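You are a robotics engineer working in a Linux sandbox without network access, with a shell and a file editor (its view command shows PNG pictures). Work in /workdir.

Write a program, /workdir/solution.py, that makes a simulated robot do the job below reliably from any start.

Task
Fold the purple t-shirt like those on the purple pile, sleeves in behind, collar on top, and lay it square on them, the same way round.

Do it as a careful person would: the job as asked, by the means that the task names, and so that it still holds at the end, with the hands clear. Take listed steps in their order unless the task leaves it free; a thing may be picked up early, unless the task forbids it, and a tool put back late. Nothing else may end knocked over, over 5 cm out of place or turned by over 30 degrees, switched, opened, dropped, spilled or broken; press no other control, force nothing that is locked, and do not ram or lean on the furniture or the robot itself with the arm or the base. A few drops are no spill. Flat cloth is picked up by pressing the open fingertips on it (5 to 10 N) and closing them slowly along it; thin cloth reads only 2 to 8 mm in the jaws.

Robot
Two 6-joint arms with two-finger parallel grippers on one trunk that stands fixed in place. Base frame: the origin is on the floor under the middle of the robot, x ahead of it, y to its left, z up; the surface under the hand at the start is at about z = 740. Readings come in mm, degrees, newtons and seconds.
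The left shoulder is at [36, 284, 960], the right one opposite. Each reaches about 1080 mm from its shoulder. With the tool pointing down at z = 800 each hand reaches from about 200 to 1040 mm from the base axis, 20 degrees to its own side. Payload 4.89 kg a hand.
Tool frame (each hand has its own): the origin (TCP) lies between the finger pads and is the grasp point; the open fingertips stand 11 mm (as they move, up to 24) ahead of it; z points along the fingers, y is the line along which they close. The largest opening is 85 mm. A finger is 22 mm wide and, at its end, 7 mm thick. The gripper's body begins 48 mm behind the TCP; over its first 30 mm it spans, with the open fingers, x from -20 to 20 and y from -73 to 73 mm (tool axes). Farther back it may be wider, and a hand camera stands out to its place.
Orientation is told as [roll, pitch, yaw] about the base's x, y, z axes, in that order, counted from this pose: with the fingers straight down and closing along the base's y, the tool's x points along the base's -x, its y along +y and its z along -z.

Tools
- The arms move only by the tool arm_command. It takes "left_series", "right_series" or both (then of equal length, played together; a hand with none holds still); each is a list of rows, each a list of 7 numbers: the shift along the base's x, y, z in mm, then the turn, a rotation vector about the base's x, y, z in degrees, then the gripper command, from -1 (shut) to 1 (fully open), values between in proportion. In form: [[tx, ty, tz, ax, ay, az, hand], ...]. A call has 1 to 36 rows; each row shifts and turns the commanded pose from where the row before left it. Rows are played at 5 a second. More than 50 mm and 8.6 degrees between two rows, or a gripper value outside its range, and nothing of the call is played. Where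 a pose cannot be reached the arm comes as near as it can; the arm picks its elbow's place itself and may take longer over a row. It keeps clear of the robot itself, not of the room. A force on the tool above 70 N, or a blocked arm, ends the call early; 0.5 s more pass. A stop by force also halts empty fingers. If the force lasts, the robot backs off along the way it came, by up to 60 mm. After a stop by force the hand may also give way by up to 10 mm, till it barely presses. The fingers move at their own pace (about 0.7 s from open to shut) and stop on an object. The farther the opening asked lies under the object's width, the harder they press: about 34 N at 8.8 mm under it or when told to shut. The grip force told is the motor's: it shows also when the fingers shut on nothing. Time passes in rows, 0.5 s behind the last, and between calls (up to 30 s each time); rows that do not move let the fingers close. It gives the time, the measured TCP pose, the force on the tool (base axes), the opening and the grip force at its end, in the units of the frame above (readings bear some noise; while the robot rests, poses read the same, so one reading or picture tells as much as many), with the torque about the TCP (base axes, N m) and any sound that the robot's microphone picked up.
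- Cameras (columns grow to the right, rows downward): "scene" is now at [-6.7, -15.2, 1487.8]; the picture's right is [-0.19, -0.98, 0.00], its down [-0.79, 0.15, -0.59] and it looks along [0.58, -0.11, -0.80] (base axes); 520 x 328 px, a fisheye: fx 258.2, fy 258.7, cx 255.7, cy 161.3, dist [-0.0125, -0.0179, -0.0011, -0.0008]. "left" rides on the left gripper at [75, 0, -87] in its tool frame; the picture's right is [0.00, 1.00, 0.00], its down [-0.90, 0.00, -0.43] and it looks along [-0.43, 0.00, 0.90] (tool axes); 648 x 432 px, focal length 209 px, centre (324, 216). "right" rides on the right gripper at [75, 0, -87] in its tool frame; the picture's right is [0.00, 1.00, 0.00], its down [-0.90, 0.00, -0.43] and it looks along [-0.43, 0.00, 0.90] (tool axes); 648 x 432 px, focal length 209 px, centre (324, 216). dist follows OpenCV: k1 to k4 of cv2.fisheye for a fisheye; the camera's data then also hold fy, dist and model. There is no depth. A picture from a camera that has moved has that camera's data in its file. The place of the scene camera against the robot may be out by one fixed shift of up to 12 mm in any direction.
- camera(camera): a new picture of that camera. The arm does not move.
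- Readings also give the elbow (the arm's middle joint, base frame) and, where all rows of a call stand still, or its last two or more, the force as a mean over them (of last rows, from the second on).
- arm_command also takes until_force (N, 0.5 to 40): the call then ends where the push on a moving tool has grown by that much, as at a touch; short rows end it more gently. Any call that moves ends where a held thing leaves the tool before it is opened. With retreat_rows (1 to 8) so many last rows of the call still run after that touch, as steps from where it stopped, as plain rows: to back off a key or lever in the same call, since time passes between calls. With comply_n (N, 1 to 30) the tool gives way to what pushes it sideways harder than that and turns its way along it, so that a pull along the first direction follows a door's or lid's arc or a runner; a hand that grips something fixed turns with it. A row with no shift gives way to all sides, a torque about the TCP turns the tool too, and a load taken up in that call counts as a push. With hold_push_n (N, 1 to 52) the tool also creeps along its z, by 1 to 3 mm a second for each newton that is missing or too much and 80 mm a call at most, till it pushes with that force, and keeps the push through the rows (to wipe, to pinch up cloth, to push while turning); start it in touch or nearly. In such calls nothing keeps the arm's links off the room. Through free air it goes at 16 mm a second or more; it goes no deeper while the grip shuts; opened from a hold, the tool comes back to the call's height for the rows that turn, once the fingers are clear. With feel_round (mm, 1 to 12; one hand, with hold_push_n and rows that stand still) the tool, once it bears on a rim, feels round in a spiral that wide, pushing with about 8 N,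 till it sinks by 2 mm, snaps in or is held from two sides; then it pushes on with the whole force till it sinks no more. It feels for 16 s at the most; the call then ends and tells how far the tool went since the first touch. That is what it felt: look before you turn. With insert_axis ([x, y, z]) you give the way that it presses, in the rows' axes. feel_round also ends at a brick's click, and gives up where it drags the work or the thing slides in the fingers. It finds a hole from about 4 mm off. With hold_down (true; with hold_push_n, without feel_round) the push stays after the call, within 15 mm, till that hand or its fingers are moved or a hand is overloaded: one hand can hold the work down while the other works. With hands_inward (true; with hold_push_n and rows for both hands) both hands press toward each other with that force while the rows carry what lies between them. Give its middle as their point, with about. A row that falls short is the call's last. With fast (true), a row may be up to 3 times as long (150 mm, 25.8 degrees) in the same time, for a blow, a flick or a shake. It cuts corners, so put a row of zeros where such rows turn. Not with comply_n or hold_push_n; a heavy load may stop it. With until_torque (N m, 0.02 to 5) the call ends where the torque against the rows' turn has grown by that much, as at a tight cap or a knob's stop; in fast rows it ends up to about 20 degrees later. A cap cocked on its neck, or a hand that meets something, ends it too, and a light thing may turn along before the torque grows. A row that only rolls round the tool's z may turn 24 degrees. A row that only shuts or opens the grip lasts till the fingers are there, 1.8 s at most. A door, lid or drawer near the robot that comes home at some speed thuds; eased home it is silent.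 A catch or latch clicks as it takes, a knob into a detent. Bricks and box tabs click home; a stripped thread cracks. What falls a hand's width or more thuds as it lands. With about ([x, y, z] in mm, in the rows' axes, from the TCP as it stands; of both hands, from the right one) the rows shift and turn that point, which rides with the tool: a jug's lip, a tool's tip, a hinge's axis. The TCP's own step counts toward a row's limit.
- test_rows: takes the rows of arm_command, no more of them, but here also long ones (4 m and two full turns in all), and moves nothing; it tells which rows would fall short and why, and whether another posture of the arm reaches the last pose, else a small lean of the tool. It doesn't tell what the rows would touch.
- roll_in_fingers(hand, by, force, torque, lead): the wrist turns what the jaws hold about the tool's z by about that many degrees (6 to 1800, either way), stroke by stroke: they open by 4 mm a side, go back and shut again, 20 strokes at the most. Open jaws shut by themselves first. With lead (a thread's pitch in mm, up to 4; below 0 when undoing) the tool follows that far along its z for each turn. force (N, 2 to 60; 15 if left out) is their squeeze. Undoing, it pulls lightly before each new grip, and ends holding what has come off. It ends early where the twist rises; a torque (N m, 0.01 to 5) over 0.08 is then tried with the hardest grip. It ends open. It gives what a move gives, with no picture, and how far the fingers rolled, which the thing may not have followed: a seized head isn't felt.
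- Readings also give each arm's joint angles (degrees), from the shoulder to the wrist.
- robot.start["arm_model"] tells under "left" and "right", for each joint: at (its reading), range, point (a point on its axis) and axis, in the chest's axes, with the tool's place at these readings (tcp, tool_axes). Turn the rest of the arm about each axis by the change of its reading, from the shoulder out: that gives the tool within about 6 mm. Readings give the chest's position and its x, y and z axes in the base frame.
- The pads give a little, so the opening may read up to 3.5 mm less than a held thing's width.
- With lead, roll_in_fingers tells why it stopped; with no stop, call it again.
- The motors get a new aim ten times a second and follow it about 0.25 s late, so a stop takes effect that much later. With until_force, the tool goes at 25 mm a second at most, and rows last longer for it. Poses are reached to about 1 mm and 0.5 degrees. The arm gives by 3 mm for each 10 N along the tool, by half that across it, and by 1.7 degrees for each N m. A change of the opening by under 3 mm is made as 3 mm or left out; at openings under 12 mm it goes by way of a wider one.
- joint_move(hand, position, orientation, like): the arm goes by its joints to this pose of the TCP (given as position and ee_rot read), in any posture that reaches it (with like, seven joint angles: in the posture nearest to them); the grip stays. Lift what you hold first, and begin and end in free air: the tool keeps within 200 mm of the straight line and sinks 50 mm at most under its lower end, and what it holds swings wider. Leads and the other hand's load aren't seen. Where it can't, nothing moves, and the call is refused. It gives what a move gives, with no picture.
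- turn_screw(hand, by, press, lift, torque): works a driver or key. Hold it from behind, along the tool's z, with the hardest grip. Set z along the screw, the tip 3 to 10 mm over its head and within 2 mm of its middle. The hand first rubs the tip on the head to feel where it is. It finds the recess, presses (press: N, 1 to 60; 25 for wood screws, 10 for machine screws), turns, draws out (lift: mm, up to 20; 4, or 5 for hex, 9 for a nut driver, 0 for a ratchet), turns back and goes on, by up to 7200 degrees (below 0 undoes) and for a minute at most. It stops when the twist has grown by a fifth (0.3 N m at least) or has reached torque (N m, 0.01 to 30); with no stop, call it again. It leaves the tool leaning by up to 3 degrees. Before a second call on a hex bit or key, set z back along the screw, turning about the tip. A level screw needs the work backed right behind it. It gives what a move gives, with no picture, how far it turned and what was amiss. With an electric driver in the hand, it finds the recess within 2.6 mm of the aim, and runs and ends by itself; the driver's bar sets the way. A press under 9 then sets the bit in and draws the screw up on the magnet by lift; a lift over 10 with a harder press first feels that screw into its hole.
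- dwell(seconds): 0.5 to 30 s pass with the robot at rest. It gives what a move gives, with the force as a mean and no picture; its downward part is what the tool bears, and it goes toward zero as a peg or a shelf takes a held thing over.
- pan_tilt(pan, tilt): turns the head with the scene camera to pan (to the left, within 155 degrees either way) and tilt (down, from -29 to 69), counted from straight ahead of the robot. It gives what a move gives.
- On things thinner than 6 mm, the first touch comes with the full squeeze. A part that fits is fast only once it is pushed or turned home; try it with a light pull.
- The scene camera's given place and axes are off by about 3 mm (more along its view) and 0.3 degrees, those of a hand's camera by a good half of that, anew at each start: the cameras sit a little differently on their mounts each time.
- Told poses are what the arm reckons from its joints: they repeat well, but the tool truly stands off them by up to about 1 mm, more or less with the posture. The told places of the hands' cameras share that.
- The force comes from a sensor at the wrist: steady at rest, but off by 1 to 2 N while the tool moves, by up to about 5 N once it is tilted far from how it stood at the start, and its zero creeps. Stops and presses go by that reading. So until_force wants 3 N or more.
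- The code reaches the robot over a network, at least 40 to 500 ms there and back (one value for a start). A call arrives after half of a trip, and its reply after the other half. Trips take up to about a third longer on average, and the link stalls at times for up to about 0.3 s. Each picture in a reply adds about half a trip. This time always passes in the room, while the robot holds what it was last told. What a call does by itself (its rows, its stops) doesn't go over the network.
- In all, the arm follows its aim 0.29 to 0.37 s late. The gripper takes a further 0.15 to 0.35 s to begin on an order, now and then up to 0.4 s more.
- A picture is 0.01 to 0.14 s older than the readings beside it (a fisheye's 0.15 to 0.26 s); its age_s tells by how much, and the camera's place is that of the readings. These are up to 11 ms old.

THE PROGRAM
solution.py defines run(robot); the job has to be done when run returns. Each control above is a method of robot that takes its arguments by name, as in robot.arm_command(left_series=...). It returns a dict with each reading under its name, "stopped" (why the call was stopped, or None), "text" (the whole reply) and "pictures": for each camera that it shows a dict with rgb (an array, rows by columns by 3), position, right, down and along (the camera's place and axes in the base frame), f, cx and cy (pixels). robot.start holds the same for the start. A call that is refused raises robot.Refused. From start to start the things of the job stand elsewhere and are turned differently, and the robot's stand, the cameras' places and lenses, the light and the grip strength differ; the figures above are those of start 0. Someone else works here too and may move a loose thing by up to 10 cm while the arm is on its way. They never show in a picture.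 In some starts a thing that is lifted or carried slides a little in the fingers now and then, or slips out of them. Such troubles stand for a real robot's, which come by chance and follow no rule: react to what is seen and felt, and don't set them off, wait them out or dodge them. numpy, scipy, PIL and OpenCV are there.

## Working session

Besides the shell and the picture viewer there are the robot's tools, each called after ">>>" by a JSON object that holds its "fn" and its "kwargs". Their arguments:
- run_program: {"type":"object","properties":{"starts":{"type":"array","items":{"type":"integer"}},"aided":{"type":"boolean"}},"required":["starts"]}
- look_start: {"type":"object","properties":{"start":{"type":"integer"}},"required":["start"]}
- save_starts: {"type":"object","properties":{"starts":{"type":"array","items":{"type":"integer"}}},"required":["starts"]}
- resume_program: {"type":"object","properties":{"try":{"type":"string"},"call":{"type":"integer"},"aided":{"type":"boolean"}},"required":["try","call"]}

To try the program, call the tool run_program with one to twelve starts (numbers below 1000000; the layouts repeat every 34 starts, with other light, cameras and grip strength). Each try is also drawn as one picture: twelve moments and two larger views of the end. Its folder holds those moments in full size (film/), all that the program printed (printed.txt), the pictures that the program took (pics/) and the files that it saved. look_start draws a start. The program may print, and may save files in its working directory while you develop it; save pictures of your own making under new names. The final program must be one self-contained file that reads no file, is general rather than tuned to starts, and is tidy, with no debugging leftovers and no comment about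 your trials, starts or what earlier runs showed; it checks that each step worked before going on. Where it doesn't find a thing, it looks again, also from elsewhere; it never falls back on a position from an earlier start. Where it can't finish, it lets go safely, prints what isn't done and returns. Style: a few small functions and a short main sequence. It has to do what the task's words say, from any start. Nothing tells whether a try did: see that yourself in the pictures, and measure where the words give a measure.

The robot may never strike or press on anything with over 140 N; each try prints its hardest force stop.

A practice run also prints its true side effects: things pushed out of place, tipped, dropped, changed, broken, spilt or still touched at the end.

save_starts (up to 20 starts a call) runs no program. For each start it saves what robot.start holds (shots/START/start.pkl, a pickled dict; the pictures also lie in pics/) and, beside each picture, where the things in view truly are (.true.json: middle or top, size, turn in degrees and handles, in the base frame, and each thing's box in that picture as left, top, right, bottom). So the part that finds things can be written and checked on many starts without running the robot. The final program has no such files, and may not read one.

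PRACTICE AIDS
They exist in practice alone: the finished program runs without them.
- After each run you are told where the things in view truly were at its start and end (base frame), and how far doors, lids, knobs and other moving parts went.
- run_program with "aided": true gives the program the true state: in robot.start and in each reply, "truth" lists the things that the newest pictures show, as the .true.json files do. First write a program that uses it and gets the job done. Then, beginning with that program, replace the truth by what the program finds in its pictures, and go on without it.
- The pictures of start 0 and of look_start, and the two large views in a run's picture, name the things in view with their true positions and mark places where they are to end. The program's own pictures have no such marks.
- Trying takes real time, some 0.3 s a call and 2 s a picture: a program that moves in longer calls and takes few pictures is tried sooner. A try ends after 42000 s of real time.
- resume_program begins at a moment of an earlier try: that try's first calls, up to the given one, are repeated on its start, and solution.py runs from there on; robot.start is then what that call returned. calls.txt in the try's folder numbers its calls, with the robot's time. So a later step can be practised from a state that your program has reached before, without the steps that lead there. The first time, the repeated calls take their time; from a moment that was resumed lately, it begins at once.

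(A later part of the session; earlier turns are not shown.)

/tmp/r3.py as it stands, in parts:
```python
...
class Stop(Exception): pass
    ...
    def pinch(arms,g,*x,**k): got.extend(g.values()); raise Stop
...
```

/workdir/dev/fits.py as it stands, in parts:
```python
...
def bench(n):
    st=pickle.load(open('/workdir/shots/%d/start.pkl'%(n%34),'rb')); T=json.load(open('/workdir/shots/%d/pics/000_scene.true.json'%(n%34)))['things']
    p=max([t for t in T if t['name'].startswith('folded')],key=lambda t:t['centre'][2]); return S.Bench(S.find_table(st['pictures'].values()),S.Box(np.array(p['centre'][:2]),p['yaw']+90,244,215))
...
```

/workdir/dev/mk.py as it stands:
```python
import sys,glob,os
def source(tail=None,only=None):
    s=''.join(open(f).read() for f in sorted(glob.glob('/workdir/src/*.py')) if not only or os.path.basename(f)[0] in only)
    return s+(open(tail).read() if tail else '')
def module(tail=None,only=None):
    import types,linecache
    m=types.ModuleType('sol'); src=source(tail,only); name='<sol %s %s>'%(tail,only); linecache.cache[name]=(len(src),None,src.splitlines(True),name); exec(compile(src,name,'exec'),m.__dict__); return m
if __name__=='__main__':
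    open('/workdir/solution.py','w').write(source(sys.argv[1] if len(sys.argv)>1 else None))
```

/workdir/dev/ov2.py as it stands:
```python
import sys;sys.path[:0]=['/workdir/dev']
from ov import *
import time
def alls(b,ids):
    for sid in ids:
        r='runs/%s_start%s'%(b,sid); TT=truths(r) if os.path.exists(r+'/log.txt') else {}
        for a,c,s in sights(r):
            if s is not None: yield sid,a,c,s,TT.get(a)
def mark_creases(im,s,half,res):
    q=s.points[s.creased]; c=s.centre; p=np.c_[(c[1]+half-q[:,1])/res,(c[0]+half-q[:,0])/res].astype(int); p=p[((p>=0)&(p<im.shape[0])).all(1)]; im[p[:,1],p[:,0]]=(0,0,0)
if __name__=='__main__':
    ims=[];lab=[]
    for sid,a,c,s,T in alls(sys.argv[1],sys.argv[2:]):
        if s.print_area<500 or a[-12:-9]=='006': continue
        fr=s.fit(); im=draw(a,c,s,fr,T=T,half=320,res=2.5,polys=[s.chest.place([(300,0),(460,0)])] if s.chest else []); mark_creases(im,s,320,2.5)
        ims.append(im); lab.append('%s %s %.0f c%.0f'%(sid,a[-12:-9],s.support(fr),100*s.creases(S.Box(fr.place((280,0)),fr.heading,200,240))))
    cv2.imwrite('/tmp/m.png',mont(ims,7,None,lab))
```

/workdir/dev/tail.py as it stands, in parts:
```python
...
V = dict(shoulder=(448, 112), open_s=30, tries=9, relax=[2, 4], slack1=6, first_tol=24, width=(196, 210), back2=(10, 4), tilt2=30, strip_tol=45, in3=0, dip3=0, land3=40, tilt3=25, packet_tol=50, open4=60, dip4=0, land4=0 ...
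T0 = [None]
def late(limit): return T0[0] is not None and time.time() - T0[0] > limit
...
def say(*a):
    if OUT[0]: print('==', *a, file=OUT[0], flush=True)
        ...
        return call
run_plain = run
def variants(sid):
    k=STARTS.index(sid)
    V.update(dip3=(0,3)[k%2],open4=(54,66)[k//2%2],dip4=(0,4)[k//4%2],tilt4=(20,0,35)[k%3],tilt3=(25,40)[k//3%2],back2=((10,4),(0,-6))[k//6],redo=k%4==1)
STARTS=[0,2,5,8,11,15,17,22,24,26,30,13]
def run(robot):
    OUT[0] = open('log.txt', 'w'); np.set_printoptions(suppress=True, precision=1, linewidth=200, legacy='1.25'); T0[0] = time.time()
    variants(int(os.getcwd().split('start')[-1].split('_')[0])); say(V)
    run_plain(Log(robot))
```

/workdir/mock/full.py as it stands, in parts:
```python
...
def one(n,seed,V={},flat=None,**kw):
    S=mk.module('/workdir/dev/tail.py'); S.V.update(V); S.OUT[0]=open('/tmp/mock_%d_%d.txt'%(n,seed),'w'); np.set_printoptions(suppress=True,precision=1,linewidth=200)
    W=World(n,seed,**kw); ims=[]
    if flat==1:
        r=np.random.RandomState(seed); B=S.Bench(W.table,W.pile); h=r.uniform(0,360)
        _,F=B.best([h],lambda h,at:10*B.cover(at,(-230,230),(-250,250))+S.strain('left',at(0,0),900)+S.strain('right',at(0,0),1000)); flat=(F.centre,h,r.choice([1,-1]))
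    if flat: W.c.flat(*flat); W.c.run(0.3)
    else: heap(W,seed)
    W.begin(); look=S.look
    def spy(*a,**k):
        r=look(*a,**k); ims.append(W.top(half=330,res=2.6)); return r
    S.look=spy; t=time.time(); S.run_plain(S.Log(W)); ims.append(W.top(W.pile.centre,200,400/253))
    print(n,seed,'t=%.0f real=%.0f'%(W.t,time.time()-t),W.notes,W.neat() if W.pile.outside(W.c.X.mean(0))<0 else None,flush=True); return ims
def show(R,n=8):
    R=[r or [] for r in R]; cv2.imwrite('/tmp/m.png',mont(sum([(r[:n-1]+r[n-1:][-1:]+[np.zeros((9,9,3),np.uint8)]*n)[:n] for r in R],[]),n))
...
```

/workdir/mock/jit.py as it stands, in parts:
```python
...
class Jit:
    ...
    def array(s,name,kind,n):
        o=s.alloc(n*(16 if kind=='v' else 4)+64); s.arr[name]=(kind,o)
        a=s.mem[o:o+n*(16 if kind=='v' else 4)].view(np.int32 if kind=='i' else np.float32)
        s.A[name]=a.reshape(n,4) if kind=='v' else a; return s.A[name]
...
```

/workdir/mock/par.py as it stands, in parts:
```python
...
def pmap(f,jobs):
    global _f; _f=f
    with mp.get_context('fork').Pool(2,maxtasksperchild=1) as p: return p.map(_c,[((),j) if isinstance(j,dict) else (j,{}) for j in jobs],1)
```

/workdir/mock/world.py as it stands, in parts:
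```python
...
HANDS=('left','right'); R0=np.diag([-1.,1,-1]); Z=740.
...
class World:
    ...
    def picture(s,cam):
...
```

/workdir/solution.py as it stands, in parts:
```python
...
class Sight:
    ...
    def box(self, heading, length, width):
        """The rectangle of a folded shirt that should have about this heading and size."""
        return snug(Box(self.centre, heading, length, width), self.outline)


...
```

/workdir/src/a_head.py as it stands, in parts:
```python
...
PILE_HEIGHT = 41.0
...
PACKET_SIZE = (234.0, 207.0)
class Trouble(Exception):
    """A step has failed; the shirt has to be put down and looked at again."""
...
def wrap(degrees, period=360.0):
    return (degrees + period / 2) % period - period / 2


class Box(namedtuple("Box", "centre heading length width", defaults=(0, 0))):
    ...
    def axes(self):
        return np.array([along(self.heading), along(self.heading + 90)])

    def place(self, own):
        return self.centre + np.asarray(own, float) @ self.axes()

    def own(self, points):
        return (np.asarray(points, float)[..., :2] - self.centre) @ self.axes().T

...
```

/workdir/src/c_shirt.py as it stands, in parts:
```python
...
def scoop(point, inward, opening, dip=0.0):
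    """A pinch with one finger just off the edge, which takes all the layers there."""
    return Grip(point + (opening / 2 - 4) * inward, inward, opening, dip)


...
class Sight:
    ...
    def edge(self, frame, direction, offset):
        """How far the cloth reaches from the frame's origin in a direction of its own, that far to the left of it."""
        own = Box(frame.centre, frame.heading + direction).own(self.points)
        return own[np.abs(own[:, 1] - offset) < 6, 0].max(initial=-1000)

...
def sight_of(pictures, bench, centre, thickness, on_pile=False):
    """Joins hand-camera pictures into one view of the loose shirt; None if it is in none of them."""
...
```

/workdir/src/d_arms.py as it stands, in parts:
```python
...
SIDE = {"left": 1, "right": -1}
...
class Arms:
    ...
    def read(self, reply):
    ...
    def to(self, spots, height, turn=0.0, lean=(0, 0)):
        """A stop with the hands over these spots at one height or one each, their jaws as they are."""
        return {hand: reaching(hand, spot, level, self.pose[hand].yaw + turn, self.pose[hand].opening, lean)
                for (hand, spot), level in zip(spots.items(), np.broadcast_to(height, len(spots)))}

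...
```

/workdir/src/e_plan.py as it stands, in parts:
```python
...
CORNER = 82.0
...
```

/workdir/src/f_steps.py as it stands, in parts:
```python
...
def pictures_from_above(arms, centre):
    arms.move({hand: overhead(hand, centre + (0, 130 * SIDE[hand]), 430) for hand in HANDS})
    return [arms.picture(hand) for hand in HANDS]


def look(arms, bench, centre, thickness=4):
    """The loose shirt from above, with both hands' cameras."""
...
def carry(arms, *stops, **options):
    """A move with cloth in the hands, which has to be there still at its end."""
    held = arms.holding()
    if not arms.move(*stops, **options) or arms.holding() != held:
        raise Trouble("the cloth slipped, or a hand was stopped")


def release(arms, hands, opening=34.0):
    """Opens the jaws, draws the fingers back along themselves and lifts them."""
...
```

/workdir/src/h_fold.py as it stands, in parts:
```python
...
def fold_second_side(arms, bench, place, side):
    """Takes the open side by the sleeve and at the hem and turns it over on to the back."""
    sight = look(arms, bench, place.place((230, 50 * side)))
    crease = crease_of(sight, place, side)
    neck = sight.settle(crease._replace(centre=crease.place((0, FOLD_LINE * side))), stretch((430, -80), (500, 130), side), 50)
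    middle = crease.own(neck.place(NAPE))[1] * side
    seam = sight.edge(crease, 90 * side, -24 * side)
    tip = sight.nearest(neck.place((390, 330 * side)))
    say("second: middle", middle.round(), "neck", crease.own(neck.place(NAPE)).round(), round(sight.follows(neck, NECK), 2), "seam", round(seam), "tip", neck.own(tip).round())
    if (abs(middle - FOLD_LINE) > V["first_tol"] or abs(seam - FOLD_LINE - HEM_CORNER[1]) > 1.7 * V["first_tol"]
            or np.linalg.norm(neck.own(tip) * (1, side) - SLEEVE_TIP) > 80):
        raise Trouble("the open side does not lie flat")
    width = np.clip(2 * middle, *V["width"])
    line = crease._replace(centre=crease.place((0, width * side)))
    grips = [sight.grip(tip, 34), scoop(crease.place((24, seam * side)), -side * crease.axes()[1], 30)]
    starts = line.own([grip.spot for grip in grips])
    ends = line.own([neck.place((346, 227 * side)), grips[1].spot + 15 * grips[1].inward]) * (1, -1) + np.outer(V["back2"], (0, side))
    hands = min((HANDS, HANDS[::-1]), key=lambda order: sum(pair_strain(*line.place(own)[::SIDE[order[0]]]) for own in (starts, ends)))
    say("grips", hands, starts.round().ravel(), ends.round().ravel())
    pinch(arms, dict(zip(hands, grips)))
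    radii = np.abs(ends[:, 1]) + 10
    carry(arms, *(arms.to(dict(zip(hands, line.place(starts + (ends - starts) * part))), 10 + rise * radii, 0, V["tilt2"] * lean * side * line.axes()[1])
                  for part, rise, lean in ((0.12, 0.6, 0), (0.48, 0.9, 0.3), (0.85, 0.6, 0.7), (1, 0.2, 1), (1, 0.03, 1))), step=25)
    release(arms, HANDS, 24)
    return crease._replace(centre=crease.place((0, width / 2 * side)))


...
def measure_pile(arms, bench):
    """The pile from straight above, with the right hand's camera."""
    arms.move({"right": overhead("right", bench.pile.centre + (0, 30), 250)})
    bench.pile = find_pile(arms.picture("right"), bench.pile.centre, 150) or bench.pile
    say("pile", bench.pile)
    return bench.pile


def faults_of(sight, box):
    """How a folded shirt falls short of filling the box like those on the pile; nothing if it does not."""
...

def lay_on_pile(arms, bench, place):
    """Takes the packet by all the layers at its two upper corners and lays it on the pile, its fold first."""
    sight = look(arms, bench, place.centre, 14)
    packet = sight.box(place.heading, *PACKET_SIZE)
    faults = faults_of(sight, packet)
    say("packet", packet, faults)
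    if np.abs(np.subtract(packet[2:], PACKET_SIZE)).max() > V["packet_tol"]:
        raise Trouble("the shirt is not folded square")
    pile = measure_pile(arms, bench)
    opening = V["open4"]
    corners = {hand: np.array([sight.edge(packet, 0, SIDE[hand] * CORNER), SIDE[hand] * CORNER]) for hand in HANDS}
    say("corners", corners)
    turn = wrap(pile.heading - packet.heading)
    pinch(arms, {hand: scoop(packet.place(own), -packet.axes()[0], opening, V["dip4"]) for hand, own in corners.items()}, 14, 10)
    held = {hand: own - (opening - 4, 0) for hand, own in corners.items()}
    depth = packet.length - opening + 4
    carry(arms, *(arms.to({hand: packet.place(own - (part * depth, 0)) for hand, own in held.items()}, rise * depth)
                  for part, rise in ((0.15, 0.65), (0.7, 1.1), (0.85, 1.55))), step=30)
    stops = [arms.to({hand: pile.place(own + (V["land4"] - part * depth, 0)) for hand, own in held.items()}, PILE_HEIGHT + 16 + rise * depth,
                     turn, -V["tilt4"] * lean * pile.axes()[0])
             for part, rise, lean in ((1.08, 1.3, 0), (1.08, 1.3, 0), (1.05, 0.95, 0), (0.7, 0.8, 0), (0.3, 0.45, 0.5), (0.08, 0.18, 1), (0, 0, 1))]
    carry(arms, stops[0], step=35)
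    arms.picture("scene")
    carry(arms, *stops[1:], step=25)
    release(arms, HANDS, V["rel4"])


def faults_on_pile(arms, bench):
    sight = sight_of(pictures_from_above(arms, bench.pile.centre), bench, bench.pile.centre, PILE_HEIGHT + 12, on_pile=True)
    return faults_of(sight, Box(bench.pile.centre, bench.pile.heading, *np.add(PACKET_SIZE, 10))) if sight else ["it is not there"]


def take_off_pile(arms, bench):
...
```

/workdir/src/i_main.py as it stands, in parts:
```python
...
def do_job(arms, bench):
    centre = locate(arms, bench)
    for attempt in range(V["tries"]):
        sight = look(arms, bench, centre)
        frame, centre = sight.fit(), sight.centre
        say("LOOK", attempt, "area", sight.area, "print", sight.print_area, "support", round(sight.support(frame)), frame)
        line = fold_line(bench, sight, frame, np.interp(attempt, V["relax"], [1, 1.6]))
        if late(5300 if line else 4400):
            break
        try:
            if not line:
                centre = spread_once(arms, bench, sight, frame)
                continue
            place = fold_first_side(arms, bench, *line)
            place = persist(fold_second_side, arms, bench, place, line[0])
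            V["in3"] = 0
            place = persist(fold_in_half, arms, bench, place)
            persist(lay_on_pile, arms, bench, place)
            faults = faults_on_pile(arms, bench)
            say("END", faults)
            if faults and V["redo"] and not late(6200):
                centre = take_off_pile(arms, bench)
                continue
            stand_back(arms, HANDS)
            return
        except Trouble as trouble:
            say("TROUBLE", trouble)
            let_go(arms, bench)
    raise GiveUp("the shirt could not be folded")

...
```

View /tmp/m.png

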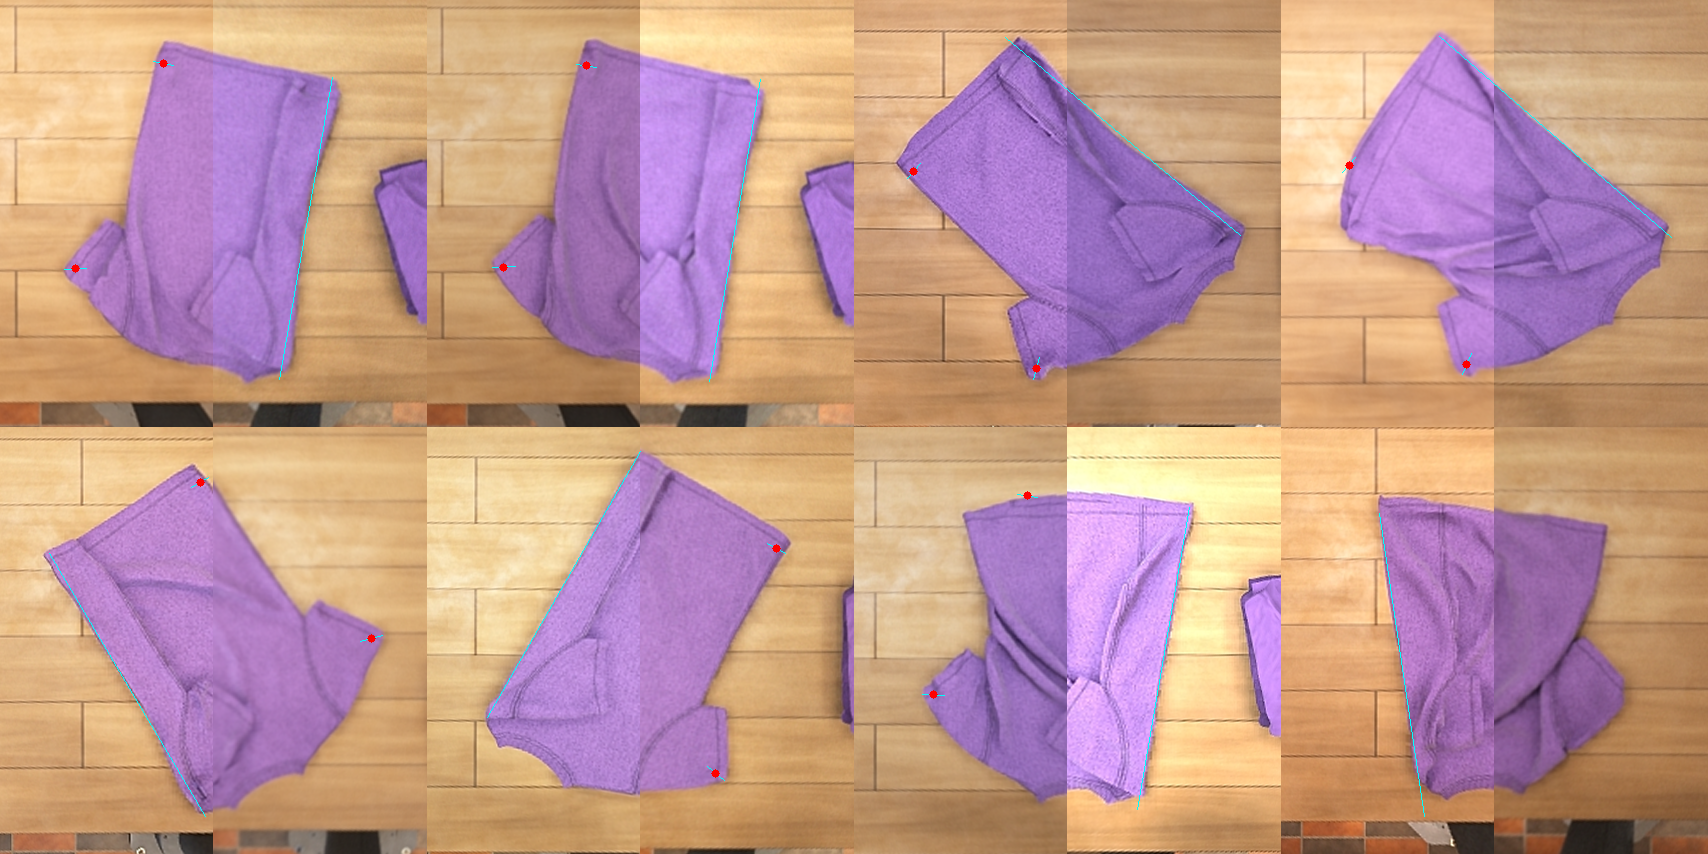

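```bash
cd /workdir; python3 - <<'E'
s=open('src/h_fold.py').read()
s=s.replace('''    seam = sight.edge(crease, 90 * side, -24 * side)
''','''    hem = -sight.edge(crease, 180, -230 * side)
    seam = sight.edge(crease, 90 * side, -(hem + 22) * side)
''').replace('"seam", round(seam),','"seam", round(seam), "hem", round(hem),')
s=s.replace('''            or np.linalg.norm(neck.own(tip)''','''            or abs(hem) > 1.3 * V["first_tol"] or np.linalg.norm(neck.own(tip)''')
s=s.replace("scoop(crease.place((24, seam * side))","scoop(crease.place((hem + 22, seam * side))")
a=s.index("def lay_on_pile"); b=s.index("def faults_on_pile")
s=s[:a]+'''def lay_on_pile(arms, bench, place):
    """Looks the packet over, and takes it to the pile if it is fit for it."""
    sight = look(arms, bench, place.centre, 14)
    packet = sight.box(place.heading, *PACKET_SIZE)
    faults = faults_of(sight, packet)
    say("packet", packet, faults)
    if np.abs(np.subtract(packet[2:], PACKET_SIZE)).max() > V["packet_tol"] or not sight.chest:
        raise Trouble("the shirt is not folded square")
    move_packet(arms, sight, packet, 0, measure_pile(arms, bench))


def move_packet(arms, sight, packet, level, pile):
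    """Takes the packet by all the layers at its two upper corners and lays it on the pile, its fold first."""
    opening = V["open4"]
    corners = {hand: np.array([sight.edge(packet, 0, SIDE[hand] * CORNER), SIDE[hand] * CORNER]) for hand in HANDS}
    say("corners", corners)
    turn = wrap(pile.heading - packet.heading)
    pinch(arms, {hand: scoop(packet.place(own), -packet.axes()[0], opening, V["dip4"]) for hand, own in corners.items()}, level + 14, 10)
    held = {hand: own - (opening - 4, 0) for hand, own in corners.items()}
    depth = packet.length - opening + 4
    carry(arms, *(arms.to({hand: packet.place(own - (part * depth, 0)) for hand, own in held.items()}, level + rise * depth)
                  for part, rise in ((0.15, 0.65), (0.7, 1.1), (0.85, 1.55))), step=30)
    stops = [arms.to({hand: pile.place(own + (V["land4"] - part * depth, 0)) for hand, own in held.items()}, PILE_HEIGHT + 16 + rise * depth,
                     turn, -V["tilt4"] * lean * pile.axes()[0])
             for part, rise, lean in ((1.08, 1.3, 0), (1.08, 1.3, 0), (1.05, 0.95, 0), (0.7, 0.8, 0), (0.3, 0.45, 0.5), (0.08, 0.18, 1), (0, 0, 1))]
    carry(arms, stops[0], step=35)
    arms.picture("scene")
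    carry(arms, *stops[1:], step=25)
    release(arms, HANDS, V["rel4"])


'''+s[b:]
open('src/h_fold.py','w').write(s)
s=open('src/i_main.py').read()
s=s.replace("late(5300 if line else 4400)","late(6700 if line else 5600)")
s=s.replace('''            if faults and V["redo"] and not late(6200):
''','''            extra(arms, bench)
            if faults and V["redo"] and not late(7800):
''')
open('src/i_main.py','w').write(s)
s=open('dev/tail.py').read()
s=s.replace("run_plain = run\n",'''run_plain = run
def extra(arms,bench):
    for k in range(2):
        if V['redo'] or late(8000) or T0[0] is None: return
        sight = sight_of(pictures_from_above(arms, bench.pile.centre), bench, bench.pile.centre, PILE_HEIGHT + 12, on_pile=True)
        if not sight or not sight.chest: return
        V.update(open4={54:66,66:44,44:54}[V['open4']],tilt4={20:0,0:-20,-20:20}[V['tilt4']]); say('RELAY',V['open4'],V['tilt4'])
        try: move_packet(arms,sight,sight.box(bench.pile.heading,*PACKET_SIZE),PILE_HEIGHT,bench.pile)
        except Trouble as t: say('TROUBLE',t); release(arms,HANDS); return
        say('END',faults_on_pile(arms,bench))
''')
s=s.replace("tilt4=(20,0,35)[k%3]","tilt4=(20,0,-20)[k%3],shoulder=((446,118),(452,100))[(k+k//2)%2]").replace("redo=k%4==1","redo=k%3==1")
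open('dev/tail.py','w').write(s)
E
cat > /tmp/r1.py <<'E'
import sys;sys.path.insert(0,'/workdir/mock')
from full import *
show(pmap(one,[dict(n=n,seed=s,flat=f,V=dict(tries=6,redo=r)) for n,s,f,r in((13,1,None,0),(22,2,None,0),(5,3,1,1),(26,4,None,0))]),9)
E
rm -f /tmp/m.png; time python3 /tmp/r1.py; grep -h -E "TROUBLE|END|missed" /tmp/mock_13_1.txt /tmp/mock_22_2.txt /tmp/mock_5_3.txt /tmp/mock_26_4.txt
```

```text
heap 2 (107, 15)
Not done: the shirt could not be folded
22 2 t=122 real=73 [(31.9, 'missed pinch right')] None
heap 1 (99, 21)
Not done: the shirt could not be folded
13 1 t=134 real=314 [(22.1, 'pressed into table left'), (22.4, 'pulling hard left 7'), (76.9, 'pressed into table left'), (77.0, 'pulling hard left 13'), (77.0, 'pressed into table left'), (77.2, 'pulling hard left 13'), (91.5, 'missed pinch left'), (108.5, 'pulling hard right 7'), (130.3, 'missed pinch left')] None
Not done: the shirt could not be folded
5 3 t=201 real=324 [(160.8, 'missed pinch left'), (174.8, 'missed pinch left')] None
heap 4 (202, 18)
Not done: the shirt could not be folded
26 4 t=142 real=90 [] None
== TROUBLE a pinch missed the cloth
== TROUBLE a pinch missed the cloth
== TROUBLE a pinch missed the cloth
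== END ['it lies askew', 'a part sticks out', 'it is not smooth']
== TROUBLE a pinch missed the cloth
== TROUBLE a pinch missed the cloth
real	6m55.466s
user	13m33.353s
sys	0m1.767s
```

View /tmp/m.png

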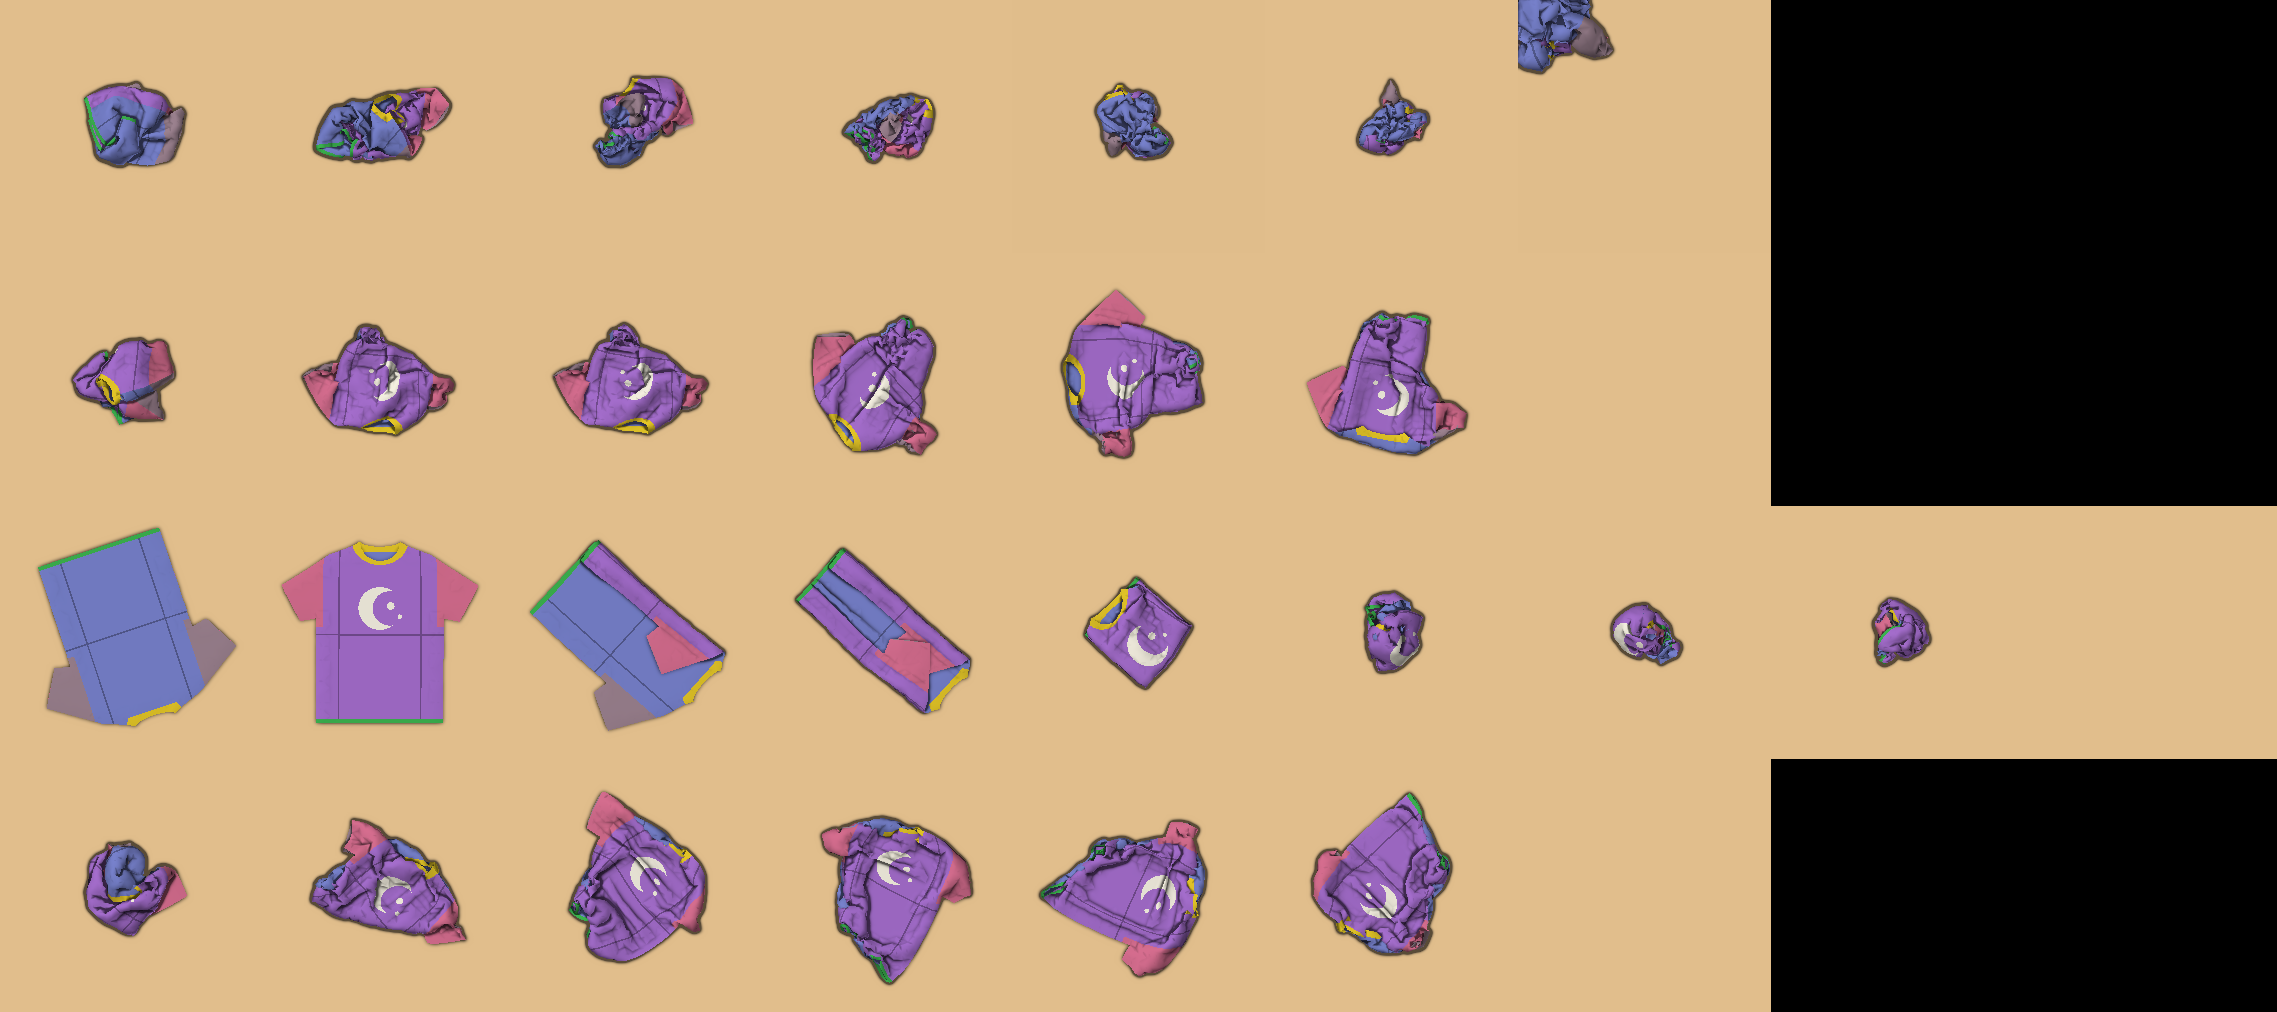

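```bash
cd /workdir; python3 dev/mk.py dev/tail.py; cp solution.py dev/sol_013.py; python3 -c "import ast;ast.parse(open('solution.py').read())"
```

```text
(no output)
```

>>> {"fn": "run_program", "kwargs": {"starts": [0,2,5,8,11,15,17,22,24,26,30,13], "aided": true}}

```text
start 0: the program ran to its end; ended at 80 s after 31 calls; force stops 0; side effects: none; picture: runs/013_start0/film.png
truly, at the start (base frame, mm): purple t-shirt middle [530.0, -15.0, 766.0], its own corners (two of the hem, then the upper outer ends) [[435.0, 20.0, 742.0], [568.0, -80.0, 742.0], [583.0, -57.0, 756.0], [497.0, 57.0, 741.0]], the middle of its top edge [645.0, -64.0, 748.0], 20% lying open; folded purple t-shirt middle [500.0, -315.0, 771.0], turned -76.0 degrees; folded purple t-shirt middle [511.0, -302.0, 750.0], turned -78.0 degrees
truly, at the end (base frame, mm): purple t-shirt middle [574.0, 203.0, 749.0], its own corners (two of the hem, then the upper outer ends) [[456.0, 322.0, 742.0], [319.0, 89.0, 745.0], [652.0, -8.0, 741.0], [751.0, 348.0, 742.0]], the middle of its top edge [755.0, 166.0, 742.0], 74% lying open
Not done: the shirt could not be folded

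start 2: the program ran to its end; ended at 102 s after 43 calls; force stops 0; side effects: none; picture: runs/013_start2/film.png
truly, at the start (base frame, mm): purple t-shirt middle [455.0, 121.0, 766.0], its own corners (two of the hem, then the upper outer ends) [[360.0, 154.0, 742.0], [494.0, 56.0, 742.0], [509.0, 80.0, 756.0], [421.0, 192.0, 741.0]], the middle of its top edge [571.0, 74.0, 748.0], 20% lying open; folded purple t-shirt middle [473.0, -192.0, 771.0], turned -86.0 degrees; folded purple t-shirt middle [484.0, -185.0, 750.0], turned -88.0 degrees
truly, at the end (base frame, mm): purple t-shirt middle [616.0, 258.0, 747.0], its own corners (two of the hem, then the upper outer ends) [[485.0, 502.0, 748.0], [369.0, 288.0, 747.0], [518.0, 83.0, 746.0], [764.0, 343.0, 765.0]], the middle of its top edge [777.0, 119.0, 742.0], 75% lying open
Not done: the shirt could not be folded

start 5: the program ran to its end; ended at 101 s after 46 calls; force stops 0; side effects: none; picture: runs/013_start5/film.png
truly, at the start (base frame, mm): purple t-shirt middle [498.0, 50.0, 766.0], its own corners (two of the hem, then the upper outer ends) [[411.0, 100.0, 742.0], [525.0, -21.0, 742.0], [544.0, -1.0, 756.0], [478.0, 125.0, 741.0]], the middle of its top edge [603.0, -18.0, 748.0], 20% lying open; folded purple t-shirt middle [550.0, -241.0, 771.0], turned -91.0 degrees; folded purple t-shirt middle [559.0, -239.0, 750.0], turned -94.0 degrees
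truly, at the end (base frame, mm): purple t-shirt middle [666.0, 220.0, 747.0], its own corners (two of the hem, then the upper outer ends) [[729.0, 450.0, 758.0], [881.0, 348.0, 747.0], [583.0, 113.0, 762.0], [478.0, 290.0, 743.0]], the middle of its top edge [543.0, 47.0, 742.0], 70% lying open
Not done: the shirt could not be folded

start 8: the program ran to its end; ended at 101 s after 43 calls; force stops 0; side effects: none; picture: runs/013_start8/film.png
truly, at the start (base frame, mm): purple t-shirt middle [492.0, 39.0, 766.0], its own corners (two of the hem, then the upper outer ends) [[402.0, 85.0, 742.0], [522.0, -30.0, 742.0], [540.0, -9.0, 756.0], [468.0, 114.0, 741.0]], the middle of its top edge [600.0, -23.0, 748.0], 20% lying open; folded purple t-shirt middle [490.0, -215.0, 771.0], turned -81.0 degrees; folded purple t-shirt middle [501.0, -203.0, 750.0], turned -83.0 degrees
truly, at the end (base frame, mm): purple t-shirt middle [669.0, 168.0, 745.0], its own corners (two of the hem, then the upper outer ends) [[564.0, 433.0, 751.0], [418.0, 253.0, 748.0], [567.0, -39.0, 756.0], [871.0, 230.0, 741.0]], the middle of its top edge [820.0, 22.0, 743.0], 86% lying open
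Not done: the shirt could not be folded

start 11: the program ran to its end; ended at 94 s after 43 calls; force stops 0; side effects: none; picture: runs/013_start11/film.png
truly, at the start (base frame, mm): purple t-shirt middle [553.0, 52.0, 766.0], its own corners (two of the hem, then the upper outer ends) [[459.0, 88.0, 742.0], [590.0, -14.0, 742.0], [606.0, 9.0, 756.0], [521.0, 124.0, 741.0]], the middle of its top edge [667.0, 2.0, 748.0], 20% lying open; folded purple t-shirt middle [498.0, -263.0, 771.0], turned -79.0 degrees; folded purple t-shirt middle [509.0, -250.0, 750.0], turned -82.0 degrees
truly, at the end (base frame, mm): purple t-shirt middle [700.0, 172.0, 749.0], its own corners (two of the hem, then the upper outer ends) [[818.0, 187.0, 743.0], [668.0, 420.0, 747.0], [514.0, 258.0, 752.0], [781.0, -50.0, 746.0]], the middle of its top edge [558.0, 93.0, 742.0], 64% lying open
Not done: the shirt could not be folded

start 15: the program ran to its end; ended at 94 s after 43 calls; force stops 0; side effects: none; picture: runs/013_start15/film.png
truly, at the start (base frame, mm): purple t-shirt middle [626.0, 40.0, 766.0], its own corners (two of the hem, then the upper outer ends) [[530.0, 70.0, 742.0], [668.0, -23.0, 742.0], [681.0, 1.0, 756.0], [590.0, 109.0, 741.0]], the middle of its top edge [743.0, -3.0, 748.0], 20% lying open; folded purple t-shirt middle [505.0, -250.0, 771.0], turned -86.0 degrees; folded purple t-shirt middle [516.0, -243.0, 750.0], turned -89.0 degrees
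truly, at the end (base frame, mm): purple t-shirt middle [765.0, 90.0, 745.0], its own corners (two of the hem, then the upper outer ends) [[766.0, 375.0, 752.0], [506.0, 216.0, 748.0], [604.0, -78.0, 742.0], [1031.0, 134.0, 751.0]], the middle of its top edge [862.0, -90.0, 742.0], 88% lying open
Not done: the shirt could not be folded

start 17: the program ran to its end; ended at 125 s after 62 calls; force stops 0; side effects: none; picture: runs/013_start17/film.png
truly, at the start (base frame, mm): purple t-shirt middle [453.0, -42.0, 766.0], its own corners (two of the hem, then the upper outer ends) [[391.0, 37.0, 742.0], [452.0, -117.0, 742.0], [477.0, -105.0, 756.0], [463.0, 36.0, 741.0]], the middle of its top edge [526.0, -143.0, 748.0], 20% lying open; folded purple t-shirt middle [546.0, -356.0, 771.0], turned -86.0 degrees; folded purple t-shirt middle [557.0, -348.0, 750.0], turned -88.0 degrees
truly, at the end (base frame, mm): purple t-shirt middle [565.0, 146.0, 747.0], its own corners (two of the hem, then the upper outer ends) [[791.0, 244.0, 765.0], [823.0, 121.0, 754.0], [513.0, -100.0, 747.0], [442.0, 78.0, 754.0]], the middle of its top edge [350.0, 132.0, 742.0], 65% lying open
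Not done: the shirt could not be folded

start 22: the program ran to its end; ended at 95 s after 43 calls; force stops 0; side effects: none; picture: runs/013_start22/film.png
truly, at the start (base frame, mm): purple t-shirt middle [463.0, -64.0, 766.0], its own corners (two of the hem, then the upper outer ends) [[382.0, -4.0, 742.0], [481.0, -137.0, 742.0], [502.0, -119.0, 756.0], [451.0, 14.0, 741.0]], the middle of its top edge [560.0, -143.0, 748.0], 20% lying open; folded purple t-shirt middle [449.0, -336.0, 771.0], turned -94.0 degrees; folded purple t-shirt middle [458.0, -336.0, 750.0], turned -97.0 degrees
truly, at the end (base frame, mm): purple t-shirt middle [681.0, 51.0, 746.0], its own corners (two of the hem, then the upper outer ends) [[586.0, 309.0, 745.0], [409.0, 107.0, 750.0], [595.0, -159.0, 743.0], [900.0, 159.0, 741.0]], the middle of its top edge [829.0, -103.0, 742.0], 86% lying open
Not done: the shirt could not be folded

start 24: the program ran to its end; ended at 100 s after 43 calls; force stops 0; side effects: none; picture: runs/013_start24/film.png
truly, at the start (base frame, mm): purple t-shirt middle [511.0, -109.0, 766.0], its own corners (two of the hem, then the upper outer ends) [[424.0, -58.0, 742.0], [537.0, -180.0, 742.0], [556.0, -160.0, 756.0], [492.0, -33.0, 741.0]], the middle of its top edge [616.0, -178.0, 748.0], 20% lying open; folded purple t-shirt middle [534.0, -361.0, 771.0], turned -92.0 degrees; folded purple t-shirt middle [543.0, -360.0, 750.0], turned -95.0 degrees
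truly, at the end (base frame, mm): purple t-shirt middle [609.0, 55.0, 746.0], its own corners (two of the hem, then the upper outer ends) [[356.0, 216.0, 743.0], [361.0, -106.0, 748.0], [710.0, -102.0, 741.0], [681.0, 206.0, 751.0]], the middle of its top edge [826.0, 53.0, 742.0], 83% lying open
Not done: the shirt could not be folded

start 26: the program ran to its end; ended at 134 s after 59 calls; force stops 0; side effects: none; picture: runs/013_start26/film.png
truly, at the start (base frame, mm): purple t-shirt middle [421.0, 61.0, 766.0], its own corners (two of the hem, then the upper outer ends) [[330.0, 105.0, 742.0], [453.0, -7.0, 742.0], [470.0, 15.0, 756.0], [395.0, 135.0, 741.0]], the middle of its top edge [531.0, 3.0, 748.0], 20% lying open; folded purple t-shirt middle [447.0, -252.0, 771.0], turned -103.0 degrees; folded purple t-shirt middle [457.0, -255.0, 750.0], turned -106.0 degrees
truly, at the end (base frame, mm): purple t-shirt middle [634.0, 218.0, 744.0], its own corners (two of the hem, then the upper outer ends) [[521.0, 457.0, 750.0], [337.0, 191.0, 755.0], [612.0, -68.0, 741.0], [847.0, 400.0, 741.0]], the middle of its top edge [785.0, 122.0, 742.0], 89% lying open
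Not done: the shirt could not be folded

start 30: the program ran to its end; ended at 96 s after 43 calls; force stops 0; side effects: none; picture: runs/013_start30/film.png
truly, at the start (base frame, mm): purple t-shirt middle [396.0, 16.0, 766.0], its own corners (two of the hem, then the upper outer ends) [[326.0, 88.0, 742.0], [403.0, -59.0, 742.0], [427.0, -45.0, 756.0], [397.0, 94.0, 741.0]], the middle of its top edge [479.0, -77.0, 748.0], 20% lying open; folded purple t-shirt middle [499.0, -325.0, 771.0], turned -83.0 degrees; folded purple t-shirt middle [511.0, -315.0, 750.0], turned -85.0 degrees
truly, at the end (base frame, mm): purple t-shirt middle [605.0, 98.0, 747.0], its own corners (two of the hem, then the upper outer ends) [[383.0, 286.0, 750.0], [350.0, 2.0, 746.0], [613.0, -76.0, 765.0], [727.0, 207.0, 742.0]], the middle of its top edge [811.0, 68.0, 742.0], 79% lying open
Not done: the shirt could not be folded

start 13: the program ran to its end; ended at 90 s after 39 calls; force stops 0; side effects: tee pile was pushed out of place; picture: runs/013_start13/film.png
truly, at the start (base frame, mm): purple t-shirt middle [751.0, 63.0, 766.0], its own corners (two of the hem, then the upper outer ends) [[686.0, 139.0, 742.0], [753.0, -13.0, 742.0], [777.0, 0.0, 756.0], [757.0, 141.0, 741.0]], the middle of its top edge [828.0, -36.0, 748.0], 20% lying open; folded purple t-shirt middle [461.0, -62.0, 771.0], turned -134.0 degrees; folded purple t-shirt middle [470.0, -65.0, 750.0], turned -137.0 degrees
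truly, at the end (base frame, mm): purple t-shirt middle [474.0, -203.0, 767.0], its own corners (two of the hem, then the upper outer ends) [[580.0, -175.0, 767.0], [587.0, -429.0, 678.0], [569.0, -180.0, 741.0], [293.0, -84.0, 752.0]], the middle of its top edge [500.0, -35.0, 783.0], 44% lying open; folded purple t-shirt middle [440.0, -132.0, 772.0], turned -139.0 degrees; folded purple t-shirt middle [472.0, -68.0, 750.0], turned -134.0 degrees
Not done: the shirt could not be folded
```

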